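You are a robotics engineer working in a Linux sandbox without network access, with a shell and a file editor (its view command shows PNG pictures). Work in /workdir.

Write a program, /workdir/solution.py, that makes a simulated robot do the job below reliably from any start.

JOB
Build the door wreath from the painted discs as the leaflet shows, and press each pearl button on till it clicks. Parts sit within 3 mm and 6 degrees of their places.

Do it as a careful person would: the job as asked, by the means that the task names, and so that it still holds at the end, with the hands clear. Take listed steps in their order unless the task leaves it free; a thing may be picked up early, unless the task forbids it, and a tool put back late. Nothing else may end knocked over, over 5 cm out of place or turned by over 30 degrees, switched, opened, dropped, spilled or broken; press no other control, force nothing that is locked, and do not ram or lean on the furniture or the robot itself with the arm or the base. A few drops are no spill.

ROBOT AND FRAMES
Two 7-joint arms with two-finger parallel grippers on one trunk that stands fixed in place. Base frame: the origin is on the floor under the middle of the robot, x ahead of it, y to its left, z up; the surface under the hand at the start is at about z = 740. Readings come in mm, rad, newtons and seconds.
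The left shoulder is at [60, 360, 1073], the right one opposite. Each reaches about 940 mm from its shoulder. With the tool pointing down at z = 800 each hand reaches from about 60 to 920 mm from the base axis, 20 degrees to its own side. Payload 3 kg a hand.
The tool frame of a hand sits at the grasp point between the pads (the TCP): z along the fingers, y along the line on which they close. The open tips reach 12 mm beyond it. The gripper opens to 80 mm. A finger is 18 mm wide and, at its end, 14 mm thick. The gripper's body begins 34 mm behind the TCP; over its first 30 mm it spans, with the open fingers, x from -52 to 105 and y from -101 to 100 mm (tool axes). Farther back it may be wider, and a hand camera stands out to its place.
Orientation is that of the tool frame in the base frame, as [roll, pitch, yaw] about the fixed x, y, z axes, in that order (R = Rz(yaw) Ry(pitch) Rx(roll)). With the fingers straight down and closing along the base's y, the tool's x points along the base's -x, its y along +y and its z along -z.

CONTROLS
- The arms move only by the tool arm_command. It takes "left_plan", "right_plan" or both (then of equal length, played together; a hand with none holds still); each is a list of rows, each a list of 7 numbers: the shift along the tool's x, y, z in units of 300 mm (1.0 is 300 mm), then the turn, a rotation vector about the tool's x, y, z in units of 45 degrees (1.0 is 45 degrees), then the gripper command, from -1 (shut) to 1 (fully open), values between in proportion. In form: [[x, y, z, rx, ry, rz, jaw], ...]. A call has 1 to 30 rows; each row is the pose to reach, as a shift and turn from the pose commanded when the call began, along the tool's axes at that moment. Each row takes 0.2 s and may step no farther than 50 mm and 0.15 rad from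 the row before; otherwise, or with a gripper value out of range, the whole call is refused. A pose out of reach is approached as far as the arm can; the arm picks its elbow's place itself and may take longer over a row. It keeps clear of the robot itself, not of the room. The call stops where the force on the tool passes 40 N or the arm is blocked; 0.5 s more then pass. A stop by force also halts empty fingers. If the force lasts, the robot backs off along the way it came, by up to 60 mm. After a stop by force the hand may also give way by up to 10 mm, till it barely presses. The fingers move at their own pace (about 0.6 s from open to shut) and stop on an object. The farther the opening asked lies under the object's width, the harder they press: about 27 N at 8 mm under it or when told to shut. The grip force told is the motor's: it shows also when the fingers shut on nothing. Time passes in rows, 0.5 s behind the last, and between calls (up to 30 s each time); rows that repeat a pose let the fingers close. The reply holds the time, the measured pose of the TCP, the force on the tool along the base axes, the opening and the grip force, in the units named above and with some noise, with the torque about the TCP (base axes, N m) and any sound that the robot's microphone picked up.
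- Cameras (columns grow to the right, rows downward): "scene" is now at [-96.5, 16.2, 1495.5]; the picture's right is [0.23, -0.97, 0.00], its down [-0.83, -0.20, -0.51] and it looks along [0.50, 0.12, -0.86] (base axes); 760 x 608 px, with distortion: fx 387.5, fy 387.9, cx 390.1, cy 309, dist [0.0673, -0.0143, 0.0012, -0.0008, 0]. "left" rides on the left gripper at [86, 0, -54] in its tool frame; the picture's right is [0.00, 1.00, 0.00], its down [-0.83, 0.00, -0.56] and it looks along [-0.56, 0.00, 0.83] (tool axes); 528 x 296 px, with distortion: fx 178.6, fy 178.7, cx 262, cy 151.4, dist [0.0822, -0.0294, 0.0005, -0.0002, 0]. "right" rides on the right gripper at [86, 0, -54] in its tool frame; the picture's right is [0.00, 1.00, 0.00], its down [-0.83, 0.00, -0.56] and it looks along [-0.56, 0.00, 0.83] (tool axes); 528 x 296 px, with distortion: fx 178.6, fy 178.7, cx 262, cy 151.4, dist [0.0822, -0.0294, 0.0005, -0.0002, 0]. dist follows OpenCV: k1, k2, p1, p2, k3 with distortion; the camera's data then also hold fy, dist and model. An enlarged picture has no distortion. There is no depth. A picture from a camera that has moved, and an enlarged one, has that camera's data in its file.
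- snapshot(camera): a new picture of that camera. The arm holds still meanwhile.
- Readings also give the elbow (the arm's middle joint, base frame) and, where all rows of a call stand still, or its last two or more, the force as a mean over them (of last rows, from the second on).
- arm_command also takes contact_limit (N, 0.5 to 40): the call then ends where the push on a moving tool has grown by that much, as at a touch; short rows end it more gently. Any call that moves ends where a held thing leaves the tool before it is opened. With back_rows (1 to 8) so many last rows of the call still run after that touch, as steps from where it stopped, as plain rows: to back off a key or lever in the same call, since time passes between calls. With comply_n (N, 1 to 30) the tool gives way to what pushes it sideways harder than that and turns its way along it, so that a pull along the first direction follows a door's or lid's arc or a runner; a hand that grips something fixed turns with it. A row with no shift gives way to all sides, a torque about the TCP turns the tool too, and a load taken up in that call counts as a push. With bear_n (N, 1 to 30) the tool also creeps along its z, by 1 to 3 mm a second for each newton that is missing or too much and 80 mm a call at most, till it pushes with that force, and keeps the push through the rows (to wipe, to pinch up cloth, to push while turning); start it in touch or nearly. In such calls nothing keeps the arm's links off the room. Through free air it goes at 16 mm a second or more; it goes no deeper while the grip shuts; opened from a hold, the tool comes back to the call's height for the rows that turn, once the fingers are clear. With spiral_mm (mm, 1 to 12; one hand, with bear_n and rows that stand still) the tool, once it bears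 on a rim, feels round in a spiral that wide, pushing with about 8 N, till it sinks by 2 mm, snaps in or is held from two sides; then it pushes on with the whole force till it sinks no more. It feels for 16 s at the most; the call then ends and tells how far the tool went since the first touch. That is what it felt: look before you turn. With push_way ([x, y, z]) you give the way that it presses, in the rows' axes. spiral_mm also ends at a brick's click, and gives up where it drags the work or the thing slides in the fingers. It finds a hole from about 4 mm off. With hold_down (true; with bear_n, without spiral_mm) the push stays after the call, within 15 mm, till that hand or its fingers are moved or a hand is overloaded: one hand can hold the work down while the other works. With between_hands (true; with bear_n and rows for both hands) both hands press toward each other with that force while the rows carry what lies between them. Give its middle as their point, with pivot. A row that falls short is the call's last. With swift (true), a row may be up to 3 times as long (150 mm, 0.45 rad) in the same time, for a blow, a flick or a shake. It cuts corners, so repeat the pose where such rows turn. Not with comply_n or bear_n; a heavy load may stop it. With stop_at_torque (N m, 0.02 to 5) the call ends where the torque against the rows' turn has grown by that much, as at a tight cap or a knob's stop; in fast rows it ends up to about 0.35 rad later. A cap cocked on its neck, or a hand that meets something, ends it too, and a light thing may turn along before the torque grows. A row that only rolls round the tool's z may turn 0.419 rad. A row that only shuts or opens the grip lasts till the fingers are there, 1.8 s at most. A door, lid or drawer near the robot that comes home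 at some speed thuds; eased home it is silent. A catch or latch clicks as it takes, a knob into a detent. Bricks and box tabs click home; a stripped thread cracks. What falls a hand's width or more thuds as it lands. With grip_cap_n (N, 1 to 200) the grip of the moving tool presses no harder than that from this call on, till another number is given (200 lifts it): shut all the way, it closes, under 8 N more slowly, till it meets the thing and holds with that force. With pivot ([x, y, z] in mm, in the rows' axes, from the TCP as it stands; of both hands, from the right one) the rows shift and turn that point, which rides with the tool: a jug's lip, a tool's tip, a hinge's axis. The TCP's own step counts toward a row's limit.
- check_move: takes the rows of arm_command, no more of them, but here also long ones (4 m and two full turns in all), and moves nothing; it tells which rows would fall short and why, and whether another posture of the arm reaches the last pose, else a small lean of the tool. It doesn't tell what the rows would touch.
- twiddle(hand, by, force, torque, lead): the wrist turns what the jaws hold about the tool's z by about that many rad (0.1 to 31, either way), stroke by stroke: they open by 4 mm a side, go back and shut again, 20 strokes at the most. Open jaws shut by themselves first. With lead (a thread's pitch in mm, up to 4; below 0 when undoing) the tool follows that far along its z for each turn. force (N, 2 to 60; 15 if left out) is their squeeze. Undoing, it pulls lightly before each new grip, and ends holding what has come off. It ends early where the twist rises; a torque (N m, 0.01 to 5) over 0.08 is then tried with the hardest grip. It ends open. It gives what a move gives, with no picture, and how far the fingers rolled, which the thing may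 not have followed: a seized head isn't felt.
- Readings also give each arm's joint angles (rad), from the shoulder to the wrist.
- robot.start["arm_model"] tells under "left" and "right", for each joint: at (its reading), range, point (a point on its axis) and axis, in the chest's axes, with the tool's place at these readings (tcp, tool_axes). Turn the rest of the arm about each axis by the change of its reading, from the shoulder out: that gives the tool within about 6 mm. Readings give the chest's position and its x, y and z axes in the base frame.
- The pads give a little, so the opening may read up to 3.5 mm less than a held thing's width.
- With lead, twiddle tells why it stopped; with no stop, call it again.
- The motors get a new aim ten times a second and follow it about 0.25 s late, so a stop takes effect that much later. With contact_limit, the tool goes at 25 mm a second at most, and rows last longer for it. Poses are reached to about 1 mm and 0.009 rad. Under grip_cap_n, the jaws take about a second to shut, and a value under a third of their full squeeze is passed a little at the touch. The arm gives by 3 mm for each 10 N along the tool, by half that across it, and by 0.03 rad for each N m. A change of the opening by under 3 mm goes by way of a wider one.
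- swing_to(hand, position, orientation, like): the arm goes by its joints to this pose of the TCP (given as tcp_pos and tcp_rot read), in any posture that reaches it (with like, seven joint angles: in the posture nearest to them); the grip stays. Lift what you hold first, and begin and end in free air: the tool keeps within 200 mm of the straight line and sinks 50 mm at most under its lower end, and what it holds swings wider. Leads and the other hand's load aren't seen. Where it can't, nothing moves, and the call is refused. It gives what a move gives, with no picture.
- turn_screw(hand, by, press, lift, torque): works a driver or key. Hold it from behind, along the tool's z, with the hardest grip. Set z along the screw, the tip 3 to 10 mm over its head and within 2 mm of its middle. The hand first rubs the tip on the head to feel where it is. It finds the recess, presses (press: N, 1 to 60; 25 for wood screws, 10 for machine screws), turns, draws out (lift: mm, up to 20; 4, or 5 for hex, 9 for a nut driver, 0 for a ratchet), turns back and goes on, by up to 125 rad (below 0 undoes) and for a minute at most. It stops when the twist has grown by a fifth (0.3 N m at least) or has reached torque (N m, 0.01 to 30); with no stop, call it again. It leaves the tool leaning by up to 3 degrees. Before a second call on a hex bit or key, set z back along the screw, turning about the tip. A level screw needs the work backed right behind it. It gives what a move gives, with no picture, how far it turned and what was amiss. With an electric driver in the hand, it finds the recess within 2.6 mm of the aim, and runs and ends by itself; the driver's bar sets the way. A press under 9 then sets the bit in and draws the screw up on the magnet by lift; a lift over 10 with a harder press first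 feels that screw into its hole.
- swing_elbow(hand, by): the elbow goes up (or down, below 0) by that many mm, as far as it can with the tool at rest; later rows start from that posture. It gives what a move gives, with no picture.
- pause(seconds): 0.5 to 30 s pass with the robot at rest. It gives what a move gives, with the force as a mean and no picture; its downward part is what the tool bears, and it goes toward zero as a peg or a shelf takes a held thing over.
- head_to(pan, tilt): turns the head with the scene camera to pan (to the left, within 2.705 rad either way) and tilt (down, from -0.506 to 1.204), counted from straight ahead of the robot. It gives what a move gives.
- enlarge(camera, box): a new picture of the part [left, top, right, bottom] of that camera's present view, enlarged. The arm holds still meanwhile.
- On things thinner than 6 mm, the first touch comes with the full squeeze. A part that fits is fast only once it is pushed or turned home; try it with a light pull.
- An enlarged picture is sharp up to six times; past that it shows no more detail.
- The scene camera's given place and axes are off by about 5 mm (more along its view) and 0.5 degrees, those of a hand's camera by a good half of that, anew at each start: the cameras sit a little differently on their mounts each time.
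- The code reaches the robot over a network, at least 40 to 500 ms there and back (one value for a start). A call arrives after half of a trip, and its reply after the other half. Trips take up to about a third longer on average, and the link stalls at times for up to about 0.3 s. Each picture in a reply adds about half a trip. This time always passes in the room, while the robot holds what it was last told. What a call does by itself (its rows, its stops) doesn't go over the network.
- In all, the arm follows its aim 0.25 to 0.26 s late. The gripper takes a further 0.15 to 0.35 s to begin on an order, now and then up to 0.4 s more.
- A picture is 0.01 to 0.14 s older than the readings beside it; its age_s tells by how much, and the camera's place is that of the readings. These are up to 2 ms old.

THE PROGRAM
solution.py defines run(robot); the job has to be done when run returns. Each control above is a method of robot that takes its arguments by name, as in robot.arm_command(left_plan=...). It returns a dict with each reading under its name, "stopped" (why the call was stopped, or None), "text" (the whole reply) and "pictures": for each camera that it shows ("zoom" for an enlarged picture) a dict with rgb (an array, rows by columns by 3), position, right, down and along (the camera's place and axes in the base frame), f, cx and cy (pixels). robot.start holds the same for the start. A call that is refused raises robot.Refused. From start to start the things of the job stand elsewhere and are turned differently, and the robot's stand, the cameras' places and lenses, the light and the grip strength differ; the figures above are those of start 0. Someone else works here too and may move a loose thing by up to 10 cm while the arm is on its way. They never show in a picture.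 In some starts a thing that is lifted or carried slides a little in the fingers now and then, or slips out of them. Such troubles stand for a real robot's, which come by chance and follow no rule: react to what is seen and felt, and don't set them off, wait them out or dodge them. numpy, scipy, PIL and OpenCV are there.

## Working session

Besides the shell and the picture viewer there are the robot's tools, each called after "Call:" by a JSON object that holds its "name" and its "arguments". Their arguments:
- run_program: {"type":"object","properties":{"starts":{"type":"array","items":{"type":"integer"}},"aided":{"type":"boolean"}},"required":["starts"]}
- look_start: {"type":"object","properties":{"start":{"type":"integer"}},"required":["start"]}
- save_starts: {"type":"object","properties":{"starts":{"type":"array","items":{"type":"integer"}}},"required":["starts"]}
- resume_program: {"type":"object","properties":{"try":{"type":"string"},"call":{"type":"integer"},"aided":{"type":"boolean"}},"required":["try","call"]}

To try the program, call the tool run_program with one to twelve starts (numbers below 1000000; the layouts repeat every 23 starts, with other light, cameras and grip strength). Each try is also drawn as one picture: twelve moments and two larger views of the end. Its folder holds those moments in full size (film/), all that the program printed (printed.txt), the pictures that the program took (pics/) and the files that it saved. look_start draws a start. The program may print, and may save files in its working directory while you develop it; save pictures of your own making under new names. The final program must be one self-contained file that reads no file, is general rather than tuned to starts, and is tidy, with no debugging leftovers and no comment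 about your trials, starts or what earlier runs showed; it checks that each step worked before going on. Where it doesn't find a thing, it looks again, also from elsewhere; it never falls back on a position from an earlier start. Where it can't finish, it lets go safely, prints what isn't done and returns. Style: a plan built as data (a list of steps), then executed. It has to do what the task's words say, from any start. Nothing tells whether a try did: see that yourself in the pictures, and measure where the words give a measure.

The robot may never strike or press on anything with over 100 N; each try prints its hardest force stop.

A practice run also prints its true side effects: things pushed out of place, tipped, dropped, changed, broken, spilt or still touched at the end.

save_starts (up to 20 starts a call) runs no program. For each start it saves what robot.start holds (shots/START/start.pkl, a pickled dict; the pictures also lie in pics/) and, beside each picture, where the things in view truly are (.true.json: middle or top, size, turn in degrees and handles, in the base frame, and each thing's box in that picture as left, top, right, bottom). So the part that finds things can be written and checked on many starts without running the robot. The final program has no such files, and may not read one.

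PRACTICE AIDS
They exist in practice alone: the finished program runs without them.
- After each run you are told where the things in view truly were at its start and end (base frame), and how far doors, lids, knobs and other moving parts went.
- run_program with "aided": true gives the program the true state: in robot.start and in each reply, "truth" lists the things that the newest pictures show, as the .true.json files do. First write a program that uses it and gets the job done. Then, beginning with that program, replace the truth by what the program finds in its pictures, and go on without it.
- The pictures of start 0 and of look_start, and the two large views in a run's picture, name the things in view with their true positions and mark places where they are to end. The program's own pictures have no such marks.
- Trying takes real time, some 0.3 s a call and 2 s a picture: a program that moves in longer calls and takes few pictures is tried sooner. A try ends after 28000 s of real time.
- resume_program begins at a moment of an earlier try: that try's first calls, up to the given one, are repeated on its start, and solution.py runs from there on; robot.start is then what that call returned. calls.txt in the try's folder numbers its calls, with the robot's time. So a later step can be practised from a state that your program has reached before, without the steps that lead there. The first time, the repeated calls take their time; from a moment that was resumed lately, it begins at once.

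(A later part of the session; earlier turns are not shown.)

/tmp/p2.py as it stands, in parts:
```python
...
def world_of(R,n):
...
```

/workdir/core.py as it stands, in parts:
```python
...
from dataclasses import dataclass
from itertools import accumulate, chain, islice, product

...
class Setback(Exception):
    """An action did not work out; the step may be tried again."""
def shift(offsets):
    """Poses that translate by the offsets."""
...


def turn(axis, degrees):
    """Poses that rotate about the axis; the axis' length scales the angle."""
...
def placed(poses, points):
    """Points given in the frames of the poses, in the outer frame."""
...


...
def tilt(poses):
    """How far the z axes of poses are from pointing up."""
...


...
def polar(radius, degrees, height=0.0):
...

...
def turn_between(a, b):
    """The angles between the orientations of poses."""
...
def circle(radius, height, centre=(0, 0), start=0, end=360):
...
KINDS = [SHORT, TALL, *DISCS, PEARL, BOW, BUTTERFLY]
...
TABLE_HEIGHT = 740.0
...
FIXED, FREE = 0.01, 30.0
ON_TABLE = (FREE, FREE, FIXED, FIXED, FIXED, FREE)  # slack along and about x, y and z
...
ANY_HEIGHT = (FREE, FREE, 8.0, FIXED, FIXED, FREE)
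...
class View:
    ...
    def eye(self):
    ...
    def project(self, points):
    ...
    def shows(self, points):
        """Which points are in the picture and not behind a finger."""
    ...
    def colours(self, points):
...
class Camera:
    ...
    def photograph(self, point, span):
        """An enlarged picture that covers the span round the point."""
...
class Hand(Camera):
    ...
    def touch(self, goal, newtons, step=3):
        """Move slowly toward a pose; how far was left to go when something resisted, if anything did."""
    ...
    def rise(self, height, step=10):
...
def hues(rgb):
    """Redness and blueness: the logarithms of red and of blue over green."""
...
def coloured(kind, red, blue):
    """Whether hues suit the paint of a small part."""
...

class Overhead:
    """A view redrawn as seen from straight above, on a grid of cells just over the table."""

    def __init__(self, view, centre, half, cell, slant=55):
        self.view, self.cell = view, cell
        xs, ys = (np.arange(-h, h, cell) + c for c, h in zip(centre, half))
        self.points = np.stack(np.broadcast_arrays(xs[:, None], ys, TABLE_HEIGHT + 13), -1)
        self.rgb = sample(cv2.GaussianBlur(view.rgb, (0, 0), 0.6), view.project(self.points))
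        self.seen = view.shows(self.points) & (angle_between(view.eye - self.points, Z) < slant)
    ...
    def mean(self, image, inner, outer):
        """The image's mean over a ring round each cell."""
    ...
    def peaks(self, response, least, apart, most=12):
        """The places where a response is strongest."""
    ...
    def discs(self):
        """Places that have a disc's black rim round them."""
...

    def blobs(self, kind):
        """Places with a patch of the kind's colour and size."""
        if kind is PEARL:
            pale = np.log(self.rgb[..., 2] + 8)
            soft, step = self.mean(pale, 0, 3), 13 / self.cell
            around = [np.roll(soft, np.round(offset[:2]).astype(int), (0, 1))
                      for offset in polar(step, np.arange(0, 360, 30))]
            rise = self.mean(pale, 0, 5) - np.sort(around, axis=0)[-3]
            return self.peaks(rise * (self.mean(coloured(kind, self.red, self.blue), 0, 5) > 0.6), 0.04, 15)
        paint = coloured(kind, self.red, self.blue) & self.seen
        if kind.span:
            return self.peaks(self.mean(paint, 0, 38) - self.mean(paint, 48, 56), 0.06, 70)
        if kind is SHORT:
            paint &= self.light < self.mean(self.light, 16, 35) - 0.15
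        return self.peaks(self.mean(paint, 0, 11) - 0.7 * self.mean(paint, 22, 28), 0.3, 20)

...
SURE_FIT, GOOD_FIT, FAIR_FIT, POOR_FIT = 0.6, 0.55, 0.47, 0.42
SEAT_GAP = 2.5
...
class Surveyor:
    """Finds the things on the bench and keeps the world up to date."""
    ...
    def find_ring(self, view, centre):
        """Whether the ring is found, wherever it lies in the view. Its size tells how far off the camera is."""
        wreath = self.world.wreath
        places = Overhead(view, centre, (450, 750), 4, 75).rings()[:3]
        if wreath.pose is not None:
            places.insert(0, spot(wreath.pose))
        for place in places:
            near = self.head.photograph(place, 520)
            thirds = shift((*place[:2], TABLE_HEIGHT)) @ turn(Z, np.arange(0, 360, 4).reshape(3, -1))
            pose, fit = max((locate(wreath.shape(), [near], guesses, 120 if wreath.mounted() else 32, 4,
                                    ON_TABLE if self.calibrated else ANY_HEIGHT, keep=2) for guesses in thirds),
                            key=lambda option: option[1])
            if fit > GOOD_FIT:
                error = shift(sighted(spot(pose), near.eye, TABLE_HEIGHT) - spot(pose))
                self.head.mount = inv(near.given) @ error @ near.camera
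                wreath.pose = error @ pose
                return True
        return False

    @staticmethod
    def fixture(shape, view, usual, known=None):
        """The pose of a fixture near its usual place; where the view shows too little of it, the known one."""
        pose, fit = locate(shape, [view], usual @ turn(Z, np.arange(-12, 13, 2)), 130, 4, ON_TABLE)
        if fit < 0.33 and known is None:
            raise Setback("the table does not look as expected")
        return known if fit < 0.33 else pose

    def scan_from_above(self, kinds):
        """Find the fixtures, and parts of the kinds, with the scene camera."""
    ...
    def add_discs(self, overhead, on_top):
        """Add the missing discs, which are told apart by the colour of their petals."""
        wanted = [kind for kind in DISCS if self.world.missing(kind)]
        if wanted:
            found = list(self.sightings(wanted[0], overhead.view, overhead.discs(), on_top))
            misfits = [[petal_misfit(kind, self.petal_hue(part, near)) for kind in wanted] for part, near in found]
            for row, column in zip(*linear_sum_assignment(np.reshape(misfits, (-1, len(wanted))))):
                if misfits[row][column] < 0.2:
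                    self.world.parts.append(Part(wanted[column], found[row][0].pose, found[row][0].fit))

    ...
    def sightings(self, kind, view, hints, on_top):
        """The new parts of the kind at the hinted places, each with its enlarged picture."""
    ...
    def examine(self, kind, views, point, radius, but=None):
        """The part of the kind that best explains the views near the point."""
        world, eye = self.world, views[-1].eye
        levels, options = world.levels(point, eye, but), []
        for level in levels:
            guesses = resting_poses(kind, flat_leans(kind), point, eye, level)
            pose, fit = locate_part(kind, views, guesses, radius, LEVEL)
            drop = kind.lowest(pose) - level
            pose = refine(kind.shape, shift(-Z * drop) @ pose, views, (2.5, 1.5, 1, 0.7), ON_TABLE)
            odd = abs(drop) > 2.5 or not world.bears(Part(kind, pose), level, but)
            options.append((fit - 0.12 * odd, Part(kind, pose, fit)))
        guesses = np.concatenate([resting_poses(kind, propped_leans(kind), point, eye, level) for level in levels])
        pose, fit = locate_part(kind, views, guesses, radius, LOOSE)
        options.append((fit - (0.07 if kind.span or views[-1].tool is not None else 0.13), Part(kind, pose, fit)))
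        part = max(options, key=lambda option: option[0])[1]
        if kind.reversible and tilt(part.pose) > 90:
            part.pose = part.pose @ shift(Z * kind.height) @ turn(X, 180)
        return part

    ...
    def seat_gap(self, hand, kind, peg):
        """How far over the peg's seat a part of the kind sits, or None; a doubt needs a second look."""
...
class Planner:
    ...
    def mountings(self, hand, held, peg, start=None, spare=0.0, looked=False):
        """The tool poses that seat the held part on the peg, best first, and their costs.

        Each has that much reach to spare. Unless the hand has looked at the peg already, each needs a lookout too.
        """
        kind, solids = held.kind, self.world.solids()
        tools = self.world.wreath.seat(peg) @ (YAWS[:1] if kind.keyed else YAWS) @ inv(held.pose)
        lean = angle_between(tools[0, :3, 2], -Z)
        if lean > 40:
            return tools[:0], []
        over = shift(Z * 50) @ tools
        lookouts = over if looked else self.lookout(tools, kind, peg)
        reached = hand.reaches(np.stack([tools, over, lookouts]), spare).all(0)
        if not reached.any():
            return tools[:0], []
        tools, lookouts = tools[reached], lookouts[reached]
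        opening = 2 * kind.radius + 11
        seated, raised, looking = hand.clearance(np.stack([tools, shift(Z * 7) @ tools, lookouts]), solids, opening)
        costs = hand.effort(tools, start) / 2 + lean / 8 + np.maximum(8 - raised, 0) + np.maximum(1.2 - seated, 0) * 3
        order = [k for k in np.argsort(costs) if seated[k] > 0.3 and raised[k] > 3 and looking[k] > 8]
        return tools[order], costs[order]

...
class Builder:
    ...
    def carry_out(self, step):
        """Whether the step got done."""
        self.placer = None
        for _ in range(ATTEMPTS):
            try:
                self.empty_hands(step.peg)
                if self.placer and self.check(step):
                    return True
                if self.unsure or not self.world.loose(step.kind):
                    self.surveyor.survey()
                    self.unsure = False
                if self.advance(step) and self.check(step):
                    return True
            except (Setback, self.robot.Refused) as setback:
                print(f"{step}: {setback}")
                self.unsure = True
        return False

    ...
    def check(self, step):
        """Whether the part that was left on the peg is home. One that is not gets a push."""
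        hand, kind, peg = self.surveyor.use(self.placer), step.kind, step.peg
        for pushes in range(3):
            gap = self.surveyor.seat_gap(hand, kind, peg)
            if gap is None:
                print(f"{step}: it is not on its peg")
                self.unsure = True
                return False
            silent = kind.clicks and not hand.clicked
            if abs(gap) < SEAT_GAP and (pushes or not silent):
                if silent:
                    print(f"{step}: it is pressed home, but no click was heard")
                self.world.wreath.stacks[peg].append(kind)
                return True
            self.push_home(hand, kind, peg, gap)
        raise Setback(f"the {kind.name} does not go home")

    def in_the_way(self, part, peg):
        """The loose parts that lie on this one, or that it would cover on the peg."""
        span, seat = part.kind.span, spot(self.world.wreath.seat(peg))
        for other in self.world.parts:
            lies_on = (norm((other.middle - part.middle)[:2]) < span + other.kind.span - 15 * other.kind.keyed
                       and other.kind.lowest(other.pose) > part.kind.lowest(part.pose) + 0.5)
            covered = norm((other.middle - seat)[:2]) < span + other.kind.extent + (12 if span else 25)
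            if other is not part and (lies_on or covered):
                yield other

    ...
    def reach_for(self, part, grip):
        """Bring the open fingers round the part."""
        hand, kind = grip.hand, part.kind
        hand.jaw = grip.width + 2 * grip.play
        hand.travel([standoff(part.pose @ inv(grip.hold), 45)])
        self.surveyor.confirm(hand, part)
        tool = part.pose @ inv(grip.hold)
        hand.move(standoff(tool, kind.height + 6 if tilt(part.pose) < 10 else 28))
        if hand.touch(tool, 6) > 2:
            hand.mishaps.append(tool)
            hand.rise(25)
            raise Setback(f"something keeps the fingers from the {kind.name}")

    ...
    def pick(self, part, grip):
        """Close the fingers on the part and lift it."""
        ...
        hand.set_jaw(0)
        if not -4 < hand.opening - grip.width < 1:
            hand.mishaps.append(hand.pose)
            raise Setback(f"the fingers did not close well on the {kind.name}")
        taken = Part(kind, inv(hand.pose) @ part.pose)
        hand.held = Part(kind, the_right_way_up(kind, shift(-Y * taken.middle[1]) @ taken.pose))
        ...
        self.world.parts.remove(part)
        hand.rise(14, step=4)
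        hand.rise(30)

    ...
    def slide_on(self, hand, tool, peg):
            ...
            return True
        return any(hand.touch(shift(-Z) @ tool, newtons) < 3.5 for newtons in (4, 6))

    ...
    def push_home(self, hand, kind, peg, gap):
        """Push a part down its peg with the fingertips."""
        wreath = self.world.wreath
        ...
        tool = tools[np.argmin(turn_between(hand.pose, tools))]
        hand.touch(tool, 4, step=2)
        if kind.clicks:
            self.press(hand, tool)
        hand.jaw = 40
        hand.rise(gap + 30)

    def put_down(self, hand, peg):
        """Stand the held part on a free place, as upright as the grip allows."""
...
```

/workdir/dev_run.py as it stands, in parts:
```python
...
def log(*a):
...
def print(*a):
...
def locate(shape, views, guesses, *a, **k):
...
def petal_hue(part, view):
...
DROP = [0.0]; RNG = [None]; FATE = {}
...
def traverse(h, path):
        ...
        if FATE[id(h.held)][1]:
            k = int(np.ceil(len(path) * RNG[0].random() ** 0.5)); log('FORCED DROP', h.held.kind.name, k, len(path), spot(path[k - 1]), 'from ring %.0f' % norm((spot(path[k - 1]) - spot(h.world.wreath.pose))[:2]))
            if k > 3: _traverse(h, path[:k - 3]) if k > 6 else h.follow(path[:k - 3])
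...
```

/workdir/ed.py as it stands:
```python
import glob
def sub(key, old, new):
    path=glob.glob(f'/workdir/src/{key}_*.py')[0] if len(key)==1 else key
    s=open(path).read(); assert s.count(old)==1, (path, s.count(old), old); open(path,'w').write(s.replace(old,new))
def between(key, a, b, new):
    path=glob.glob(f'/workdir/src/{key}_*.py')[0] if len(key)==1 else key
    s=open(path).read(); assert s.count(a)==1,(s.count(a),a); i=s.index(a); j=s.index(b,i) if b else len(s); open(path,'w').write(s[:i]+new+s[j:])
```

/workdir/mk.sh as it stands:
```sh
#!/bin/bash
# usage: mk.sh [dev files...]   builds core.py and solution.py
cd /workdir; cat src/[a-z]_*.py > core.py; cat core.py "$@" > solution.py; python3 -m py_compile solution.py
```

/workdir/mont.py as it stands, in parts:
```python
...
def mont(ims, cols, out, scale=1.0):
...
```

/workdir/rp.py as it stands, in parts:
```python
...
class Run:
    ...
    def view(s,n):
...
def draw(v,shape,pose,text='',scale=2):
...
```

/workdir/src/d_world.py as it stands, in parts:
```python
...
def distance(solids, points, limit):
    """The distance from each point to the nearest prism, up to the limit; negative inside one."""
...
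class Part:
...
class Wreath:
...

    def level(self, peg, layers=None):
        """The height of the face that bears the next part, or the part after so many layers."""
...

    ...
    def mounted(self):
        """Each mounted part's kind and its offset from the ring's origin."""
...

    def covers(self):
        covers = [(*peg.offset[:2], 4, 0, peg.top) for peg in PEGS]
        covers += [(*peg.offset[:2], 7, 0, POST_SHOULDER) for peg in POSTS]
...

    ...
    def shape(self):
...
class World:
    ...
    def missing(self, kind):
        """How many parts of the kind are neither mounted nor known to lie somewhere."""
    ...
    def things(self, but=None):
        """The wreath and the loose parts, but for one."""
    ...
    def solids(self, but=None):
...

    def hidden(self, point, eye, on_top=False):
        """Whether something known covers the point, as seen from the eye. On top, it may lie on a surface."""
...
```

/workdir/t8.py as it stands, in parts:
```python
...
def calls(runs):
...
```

View /workdir/v/a.png

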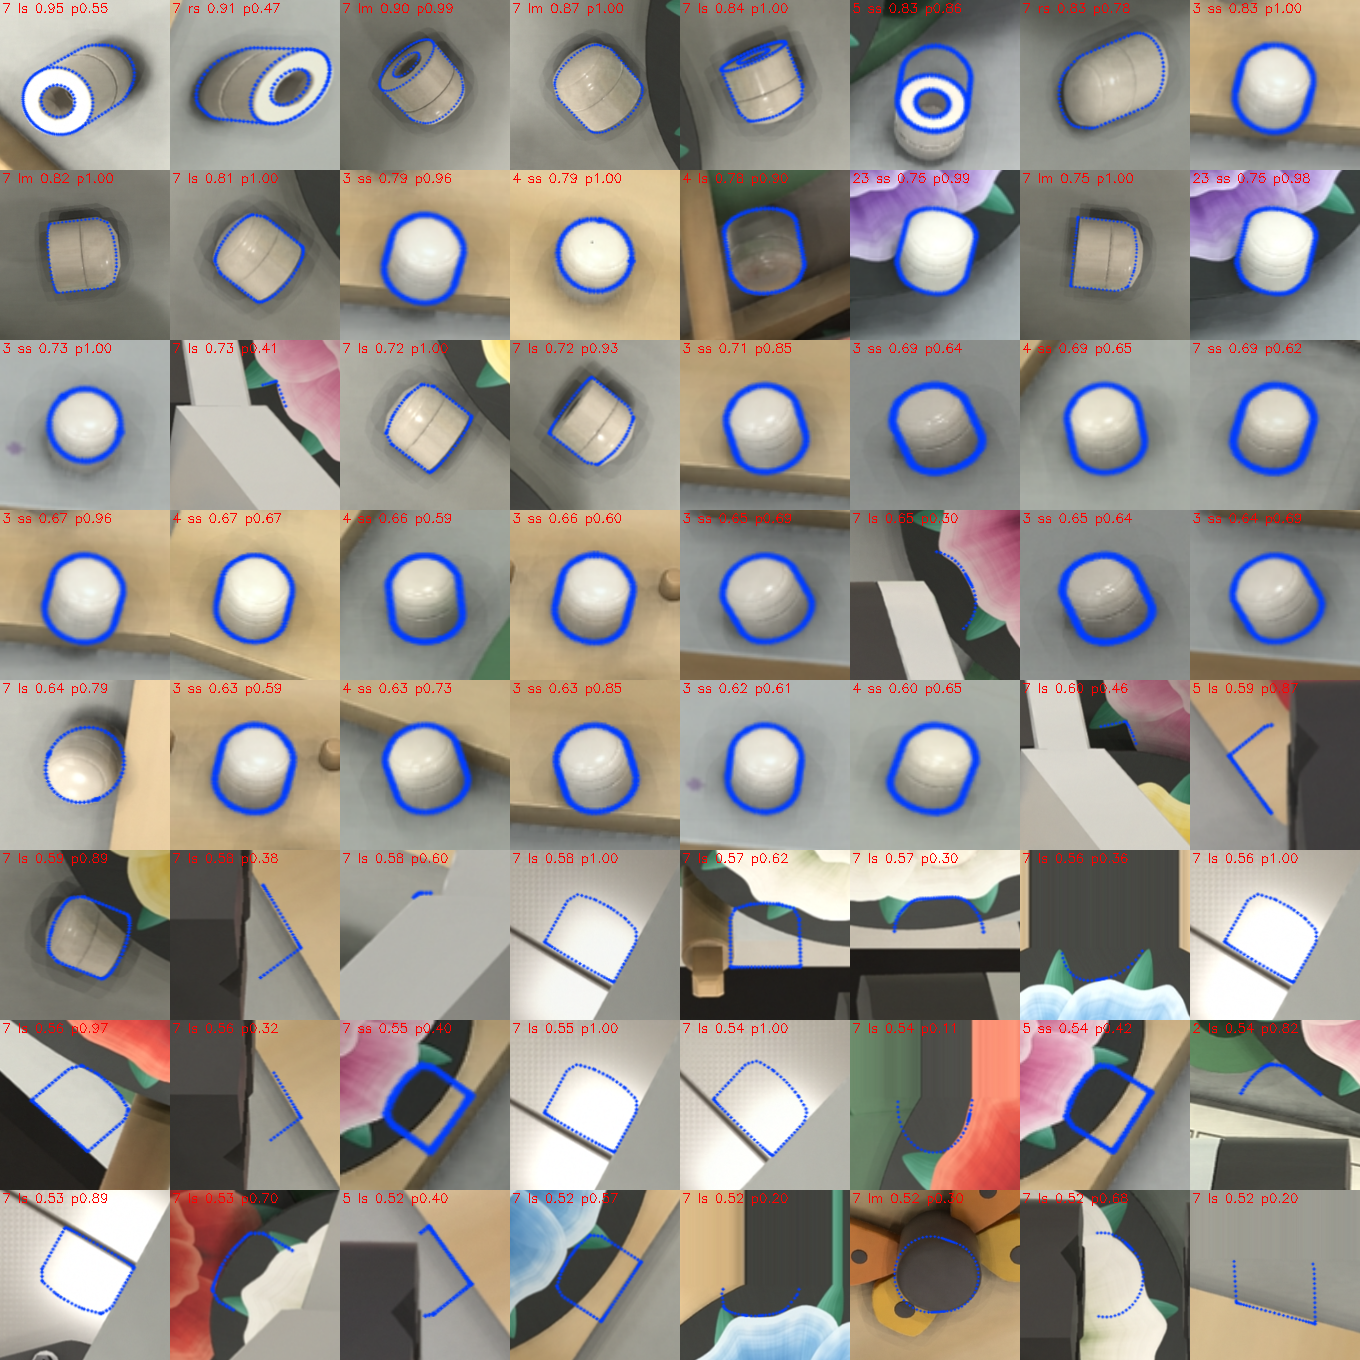

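```bash
cd /workdir && cat > /tmp/a5.py <<'E'
import sys; sys.path.insert(0,'/workdir')
from rp import *
K={k.name:k for k in KINDS}
for key in ['12.%d'%i for i in range(8)]+['13.8','13.11','13.23','13.28','14.2','14.4']:
    R=Run(key); H={}
    for who,nm,ns,point,pose,fit in R.fits:
        if who!='measure' or fit<0.62 or nm not in ('pearl button','short spacer','tall spacer'): continue
        v=R.view(ns[-1]); p=Part(K[nm],pose); pts=p.middle+.7*(placed(pose,p.kind.shape.solids[0])-p.middle)
        r,b=hues(v.colours(pts)); H.setdefault(nm,[]).append((np.median(r),np.median(b),np.mean(coloured(p.kind,r,b)&v.shows(pts))))
    print(key,*['%s %s..%s'%(n[:5],np.min(h,0),np.max(h,0)[:2]) for n,h in H.items()])
E
python3 /tmp/a5.py; grep -ho "cast [-0-9. ]*" runs/01[2-4]*/log.txt | sort | uniq -c | sort -rn | awk '{print $3,$4}' | sort -n | sed -n '1p;$p'
```

```text
12.0 short [ 0.2  -0.28  1.  ]..[ 0.27 -0.23] tall  [-0.4 -0.3  1. ]..[-0.31 -0.28] pearl [-0.01 -0.09  1.  ]..[ 0.04 -0.07]
12.1 short [ 0.24 -0.34  1.  ]..[ 0.26 -0.23] tall  [-0.37 -0.39  1.  ]..[-0.35 -0.25] pearl [ 0.02 -0.17  1.  ]..[ 0.04 -0.04]
12.2 short [ 0.23 -0.3   0.97]..[ 0.25 -0.29] tall  [-0.33 -0.36  0.99]..[-0.29 -0.31] pearl [ 0.02 -0.14  1.  ]..[ 0.06 -0.12]
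12.3 short [ 0.19 -0.27  1.  ]..[ 0.25 -0.16] tall  [-0.34 -0.31  1.  ]..[-0.31 -0.25] pearl [ 0.01 -0.09  1.  ]..[ 0.06 -0.06]
12.4 short [ 0.26 -0.25  1.  ]..[ 0.27 -0.24]
12.5 short [ 0.26 -0.26  1.  ]..[ 0.28 -0.21] tall  [-0.33 -0.32  0.99]..[-0.26 -0.26] pearl [ 0.05 -0.09  1.  ]..[ 0.06 -0.06]
12.6 short [ 0.27 -0.33  0.99]..[ 0.29 -0.3 ] tall  [-0.34 -0.37  1.  ]..[-0.31 -0.3 ] pearl [ 0.06 -0.15  1.  ]..[ 0.07 -0.09]
12.7 short [ 0.25 -0.29  0.95]..[ 0.28 -0.23] tall  [-0.35 -0.33  1.  ]..[-0.33 -0.32] pearl [ 0.04 -0.11  1.  ]..[ 0.06 -0.09]
13.8 short [ 0.23 -0.27  1.  ]..[ 0.26 -0.23] tall  [-0.33 -0.34  1.  ]..[-0.31 -0.3 ] pearl [ 0.02 -0.1   1.  ]..[ 0.05 -0.08]
13.11 short [ 0.23 -0.33  0.98]..[ 0.26 -0.27] tall  [-0.37 -0.41  1.  ]..[-0.3  -0.35] pearl [ 0.02 -0.13  1.  ]..[ 0.03 -0.12]
13.23
13.28 short [ 0.2  -0.28  0.99]..[ 0.24 -0.2 ] tall  [-0.37 -0.33  1.  ]..[-0.35 -0.31] pearl [ 0.02 -0.1   1.  ]..[ 0.03 -0.08]
14.2 short [ 0.23 -0.3   0.99]..[ 0.25 -0.29] tall  [-0.36 -0.34  1.  ]..[-0.29 -0.3 ] pearl [ 0.03 -0.14  1.  ]..[ 0.06 -0.12]
14.4 short [ 0.24 -0.3   0.97]..[ 0.3 -0.2]
-0.04 -0.00
0.06 -0.05
```

```bash
cd /workdir && grep -n "FORCED DROP\|>>>" runs/014_start4/log.txt | tail -8 | cut -c1-220; python3 - <<'E'
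import sys; sys.path.insert(0,'/workdir')
from rp import *
R=Run('14.4')
n0=[int(l.split()[0][1:]) for l in R.log.split('\n') if 'FORCED DROP' in l][-1]
print(n0, len(R.calls))
big=[n for n in range(n0,len(R.calls)) if R.calls[n][0]=='enlarge' and np.ptp(R.calls[n][1]['box'][::2])>200]
print(big)
ims=[]
for n in big[:12]:
    v=R.view(n); im=np.ascontiguousarray(v.rgb[:,:,::-1]).astype(np.uint8); u=v.project(np.array([[559,446,784.]]))[0]
    cv2.circle(im,(int(u[0]),int(u[1])),8,(255,0,0),2); cv2.putText(im,str(n),(4,18),0,.7,(0,0,255),2); ims.append(cv2.resize(im,None,fx=296/im.shape[0],fy=296/im.shape[0]))
mont(ims,4,'v/a.png',.8)
E
```

```text
95:[113 206s] >>> done: picture 2, short spacer at 150 degrees from the hanger
110:[133 248s] >>> done: picture 2, short spacer at 30 degrees from the hanger
125:[153 290s] >>> done: picture 2, short spacer at -90 degrees from the hanger
133:[162 312s] FORCED DROP red disc 10 12 [552.6 426.3 838.4] from ring 131
134:[165 320s] >>> picture 3, red disc at 150 degrees from the hanger: FORCED
289:[351 629s] >>> MISSED ['red disc'] [('red flower disc', [559.0, 446.0, 784.0], 28)]
290:[351 629s] >>> Traceback (most recent call last):
162 352
[171, 172, 173, 174, 175, 224, 234, 241, 251, 261, 271, 284, 293, 300, 309, 319, 327, 333, 341]
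```

View /workdir/v/a.png

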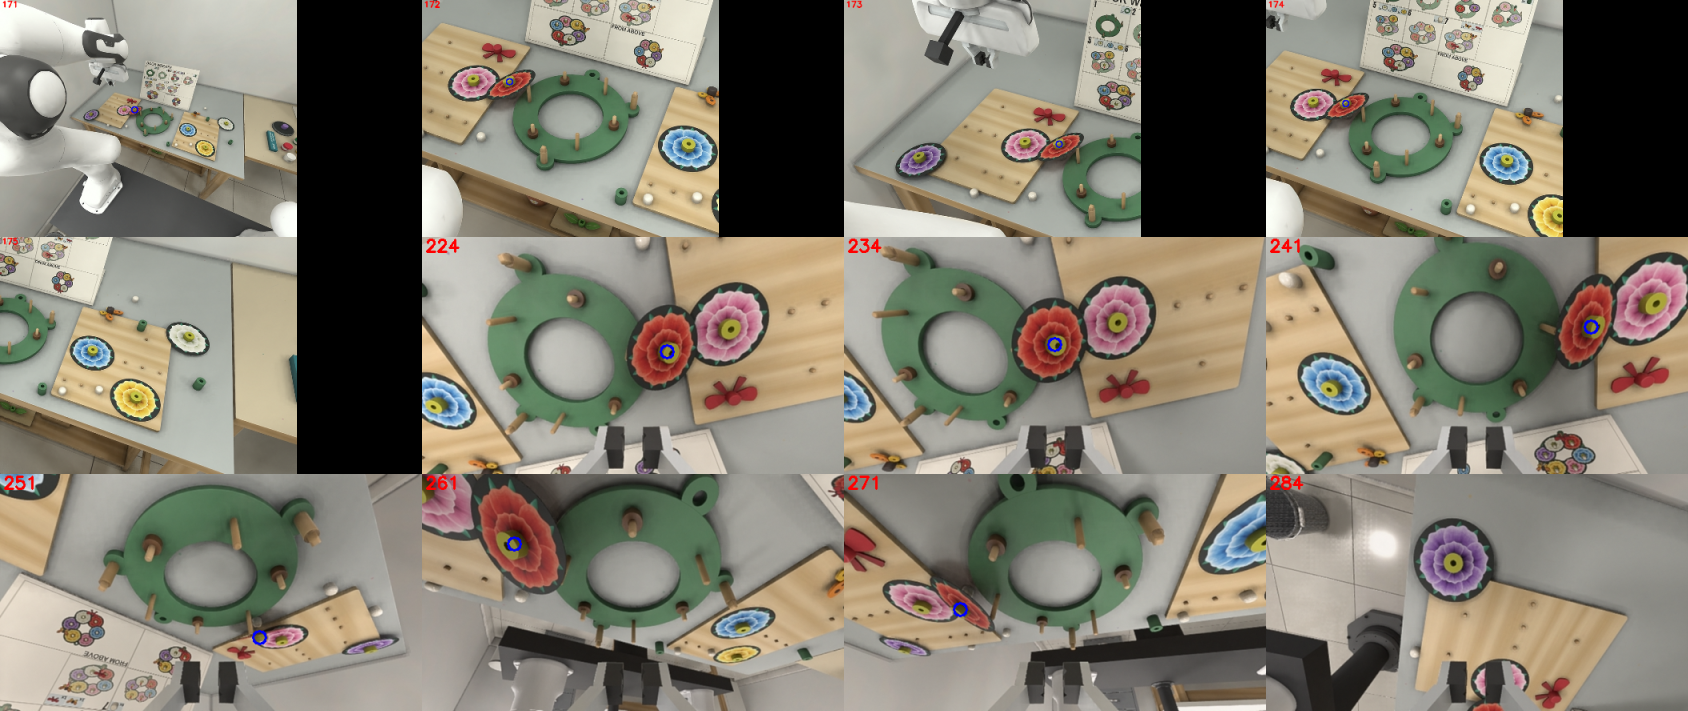

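```bash
cd /workdir && cp -r src old/src_run14 && cat > /tmp/e1.py <<'E'
import sys; sys.path.insert(0,'/workdir')
from ed import *
sub('a','import accumulate, chain, islice, product','import accumulate, islice, product')
# --- ring: the covered wreath looks much the same when turned by a third
between('g','            thirds = shift((*place[:2]','            if fit > GOOD_FIT:\n                error','''            shape, slack = wreath.shape(), ON_TABLE if self.calibrated else ANY_HEIGHT
            thirds = shift((*place[:2], TABLE_HEIGHT)) @ turn(Z, np.arange(0, 360, 4).reshape(3, -1))
            pose = max((locate(shape, [near], guesses, 120 if wreath.mounted() else 32, 4, slack, keep=2)
                        for guesses in thirds), key=lambda option: option[1])[0]
            alike = [locate(shape, [near], [pose @ turn(Z, yaw)], 8, 4, slack) for yaw in range(0, 360, 60)]
            pose, fit = max(alike, key=lambda option: option[1] + 0.1 * wreath.turned_like(option[0]))
''')
sub('d','''    def level(self, peg, layers=None):''','''    def turned_like(self, pose):
        return self.pose is not None and turn_between(self.pose, pose) < 30

    def level(self, peg, layers=None):''')
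# --- plausibility of a sighting
sub('f','''class Overhead:''','''def plausibility(part, view):
    """From 0 to 1: whether enough of the part is in view and, for a small one, has its colour."""
    kind = part.kind
    if kind.span:
        return min(view.shows(placed(part.pose, circle(0.7 * kind.span, 0))).mean() / 0.7, 1)
    points = part.middle + 0.7 * (placed(part.pose, kind.shape.solids[0]) - part.middle)
    painted = coloured(kind, *(hues(view.colours(points)) - view.source.cast[:, None]))
    return min(np.mean(view.shows(points) & painted) / 0.85, 1)


class Overhead:''')
sub('f','''    def blobs(self, kind):''','''    def hubs(self):
        """Places with the olive hub of a disc, however that leans."""
        return self.peaks(self.mean((self.blue < -0.85) & (abs(self.red) < 0.25), 0, 12), 0.3, 40)

    def blobs(self, kind):''')
sub('g','''            found = list(self.sightings(wanted[0], overhead.view, overhead.discs(), on_top))''','''            hints = overhead.hubs() if on_top else overhead.discs()
            found = list(self.sightings(wanted[0], overhead.view, hints, on_top))''')
sub('g','''        if kind.reversible and tilt(part.pose) > 90:''','''        part.fit *= plausibility(part, views[-1])
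        if kind.reversible and tilt(part.pose) > 90:''')
E
python3 /tmp/e1.py && ./mk.sh dev_run.py && cat > /tmp/a6.py <<'E'
import sys; sys.path.insert(0,'/workdir'); sys.path.insert(0,'/tmp')
from rp import *
from p2 import world_of
R=Run('14.4'); W=world_of(R,351); S=Surveyor.__new__(Surveyor); S.world=W; S.mirages=[]
ims=[]
for n in (172,173,174,224,234,241,261):
    v=R.view(n); v.source.photograph=lambda *a: v
    o=Overhead(v,np.array([540,380,740]),(300,300),1.5,70 if v.tool is None else 60)
    h=o.hubs(); print(n,[(p[:2],W.hidden(p,v.eye,True)) for p in h])
    for part,near in S.sightings(RED,v,h,True):
        print('  ',part.middle,tilt(part.pose),part.fit,S.petal_hue(part,near)); ims.append(draw(v,RED.shape,part.pose,str(n),1))
mont([cv2.resize(i,None,fx=296/i.shape[0],fy=296/i.shape[0]) for i in ims],3,'v/a.png',1)
E
python3 /tmp/a6.py
```

```text
172 [(array([564. , 546.5]), np.True_), (array([586.5, 464. ]), np.False_)]
   [558.05 446.19 785.04] 31.669046860392395 0.47586413417037965 [ 0.97 -0.11]
173 [(array([564. , 546.5]), np.True_), (array([586.5, 464. ]), np.False_)]
   [558.1  446.22 785.06] 31.596817431894024 0.49257188745186614 [ 0.97 -0.11]
174 [(array([556.5, 542. ]), np.True_), (array([586.5, 464. ]), np.False_)]
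   [558.01 446.17 785.13] 31.505648187173115 0.49645231204132506 [ 0.97 -0.1 ]
224 [(array([567., 449.]), np.True_), (array([558., 545.]), np.True_)]
234 [(array([567. , 447.5]), np.True_), (array([558. , 543.5]), np.True_)]
241 [(array([558. , 549.5]), np.True_), (array([567., 464.]), np.False_)]
   [558.85 447.16 783.82] 27.882702026979548 0.7566899578675945 [ 0.91 -0.13]
261 [(array([537. , 453.5]), np.False_)]
   [556.19 447.48 782.38] 27.420291056755016 0.6656820338854827 [ 0.74 -0.07]
```

```bash
cd /workdir && cat > /tmp/e2.py <<'E'
import sys; sys.path.insert(0,'/workdir')
from ed import *
sub('d','''    def covers(self):
        covers = [(*peg.offset''','''    def way_out(self, part):
        """The shortest sideways shift that takes a loose part out from under the mounted discs."""
        shifts = polar(np.arange(0, 70, 4)[:, None], np.arange(0, 360, 15)).reshape(-1, 3)
        free = np.ones(len(shifts), bool)
        for kind, offset in self.mounted():
            apart = part.middle - placed(self.pose, offset[None])[0]
            if kind.span and apart[2] < 0:
                free &= norm((apart + shifts)[:, :2], axis=1) > kind.span + max(part.kind.extent, part.kind.height / 2)
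        return shifts[free.argmax()]

    def covers(self):
        covers = [(*peg.offset''')
sub('d','''    def hidden(self, point, eye, on_top=False):''','''    def screened(self, part, eye):
        """Whether other things hide some of the part from the eye."""
        outline = part.middle + polar(0.8 * part.kind.extent, np.arange(0, 360, 45))
        lines = outline + (eye - outline) * np.linspace(0, 1, 40)[:, None, None]
        return distance(self.things(part), lines, 1).min() < 0

    def hidden(self, point, eye, on_top=False):''')
between('g','''    @staticmethod
    def confirm(hand, part):''','''    @staticmethod
    def check_grip''','''    def confirm(self, hand, part):
        """From just over a part, trim its place. False if it should be in plain view and is not there."""
        view = hand.photograph(part.middle, 2.2 * part.kind.extent + 20)
        slack = (FREE, FREE, 0.05, FIXED, FIXED, FREE if part.kind.keyed else FIXED)
        pose, fit = locate(part.kind.shape, [view], [part.pose], 4, 1, slack)
        screened = self.world.screened(part, view.eye)
        if fit > (GOOD_FIT if screened else POOR_FIT):
            part.pose = pose
        return fit > POOR_FIT or screened

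''')
sub('h','''        order = [k for k in np.argsort(costs) if seated[k] > 0.3 and raised[k] > 3 and looking[k] > 8]''',
'''        least = 0.3 if kind.clicks else -1.7  # a part that needs no pressing may drop the last bit
        order = [k for k in np.argsort(costs) if seated[k] > least and raised[k] > 3 and looking[k] > 8]''')
sub('i','''newtons) < 3.5 for newtons in (4, 6))''','''newtons) < 5 for newtons in (4, 6))''')
sub('i','''        self.surveyor.confirm(hand, part)
''','''        if not self.surveyor.confirm(hand, part):
            hand.mishaps.append(part.pose @ inv(grip.hold))
            raise Setback(f"the {kind.name} has moved")
''')
sub('i','''            hand.mishaps.append(hand.pose)
            raise Setback(f"the fingers did not close well''','''            hand.mishaps.append(hand.pose)
            self.surveyor.mirages += [part.middle] * (hand.opening < 8)
            raise Setback(f"the fingers did not close well''')
sub('i','''        hand.rise(14, step=4)
        hand.rise(30)''','''        way_out = self.world.wreath.way_out(part)
        if way_out.any():
            hand.touch(shift(3 * Z) @ hand.aim, 8)
            hand.touch(shift(way_out) @ hand.aim, 8)
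        hand.rise(14, step=4)
        hand.rise(30)''')
sub('i','''                    self.unsure = False
''','''                    self.unsure = False
                    self.placer = self.placer if self.world.missing(step.kind) else None
''')
between('i','''        for pushes in range(3):''','''    def in_the_way''','''        felt = None  # the gap that the last push met
        for _ in range(3):
            gap = self.surveyor.seat_gap(hand, kind, peg)
            if gap is None:
                print(f"{step}: it is not on its peg")
                self.unsure = True
                return False
            silent = kind.clicks and not hand.clicked
            if (abs(gap) < SEAT_GAP and not silent) if felt is None else min(abs(gap), felt + 1) < SEAT_GAP:
                if silent:
                    print(f"{step}: it is pressed home, but no click was heard")
                self.world.wreath.stacks[peg].append(kind)
                return True
            felt = self.push_home(hand, kind, peg, gap)
        raise Setback(f"the {kind.name} does not go home")

''')
sub('i','''        """Push a part down its peg with the fingertips."""''','''        """Push a part down its peg with the fingertips; the gap that a light push leaves."""''')
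sub('i','''        hand.touch(tool, 4, step=2)
        if kind.clicks:''','''        felt = hand.touch(tool, 4, step=2)
        if kind.clicks:''')
sub('i','''        hand.rise(gap + 30)
''','''        hand.rise(gap + 30)
        return felt
''')
E
python3 /tmp/e2.py && ./mk.sh dev_run.py && grep -n "seat_gap pearl" runs/012_start[0-3]/log.txt | head -12 | cut -c1-150; grep -h -B3 -A6 "push_home" runs/01[2-4]*/log.txt | grep -i -B3 -A6 pearl | head -60 | cut -c1-170
```

```text
runs/012_start0/log.txt:420:[557 856s]    seat_gap pearl button moved [0.8 0.2 0.2] turn 0.1 fit 0.89
runs/012_start0/log.txt:494:[634 956s]    seat_gap pearl button moved [0.6 1.1 0.1] turn 0.1 fit 0.87
runs/012_start0/log.txt:511:[662 1003s]    seat_gap pearl button moved [-0.2  0.8 -0.1] turn 0.1 fit 0.88
runs/012_start0/log.txt:528:[683 1035s]    seat_gap pearl button moved [ 0.7 -0.1  0.3] turn 0.2 fit 0.82
runs/012_start0/log.txt:544:[707 1074s]    seat_gap pearl button moved [0.2 1.  0.6] turn 0.1 fit 0.86
runs/012_start0/log.txt:560:[730 1108s]    seat_gap pearl button moved [ 0.2 -0.2  1. ] turn 0.3 fit 0.84
runs/012_start1/log.txt:321:[448 709s]    seat_gap pearl button moved [-0.1 -1.   0.2] turn 0.1 fit 0.90
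runs/012_start1/log.txt:365:[513 819s]    seat_gap pearl button moved [ 0.8 -0.   0.3] turn 0.1 fit 0.85
runs/012_start1/log.txt:381:[533 850s]    seat_gap pearl button moved [0.7 0.1 0.1] turn 0.2 fit 0.88
runs/012_start1/log.txt:397:[556 889s]    seat_gap pearl button moved [-0.1  0.7  0.2] turn 0.2 fit 0.80
runs/012_start1/log.txt:413:[576 922s]    seat_gap pearl button moved [0.1 0.7 0.4] turn 0.1 fit 0.87
runs/012_start1/log.txt:439:[615 1000s]    seat_gap pearl button moved [0.3 0.1 0.9] turn 0.2 fit 0.85
[619 905s]    touch left 9.7 off [0.4 0.9 9.8] limit 22 force [-0.7, -0.6, 1.8] (0.0 cpu)
[622 908s]    track_wreath  moved [ 1.  -0.4  0. ] turn 0.0 fit 0.66
[623 908s]    seat_gap pearl button moved [-0.   1.   0.8] turn 0.1 fit 0.88
[623 908s] push_home 0.7656243675276073
[625 912s]    touch left 1.0 off [ 0.1 -0.   1. ] limit 4 force [-0.4, -0.4, -1.2] (0.0 cpu)
[626 914s]    touch left 4.2 off [ 0.1 -0.   4.2] limit 8 force [0.8, -0.7, 0.4] (0.0 cpu)
[627 916s]    touch left 7.0 off [-0.8  0.1  7. ] limit 15 force [-0.1, 0.7, 0.5] (0.0 cpu)
[628 918s]    touch left 9.8 off [-0.3 -0.3  9.8] limit 22 force [-1.0, -0.3, 1.6] (0.0 cpu)
[630 919s]    track_wreath  moved [-0.3 -0.3  0. ] turn 0.1 fit 0.66
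[631 919s]    seat_gap pearl button moved [0.  1.  0.8] turn 0.2 fit 0.87
```

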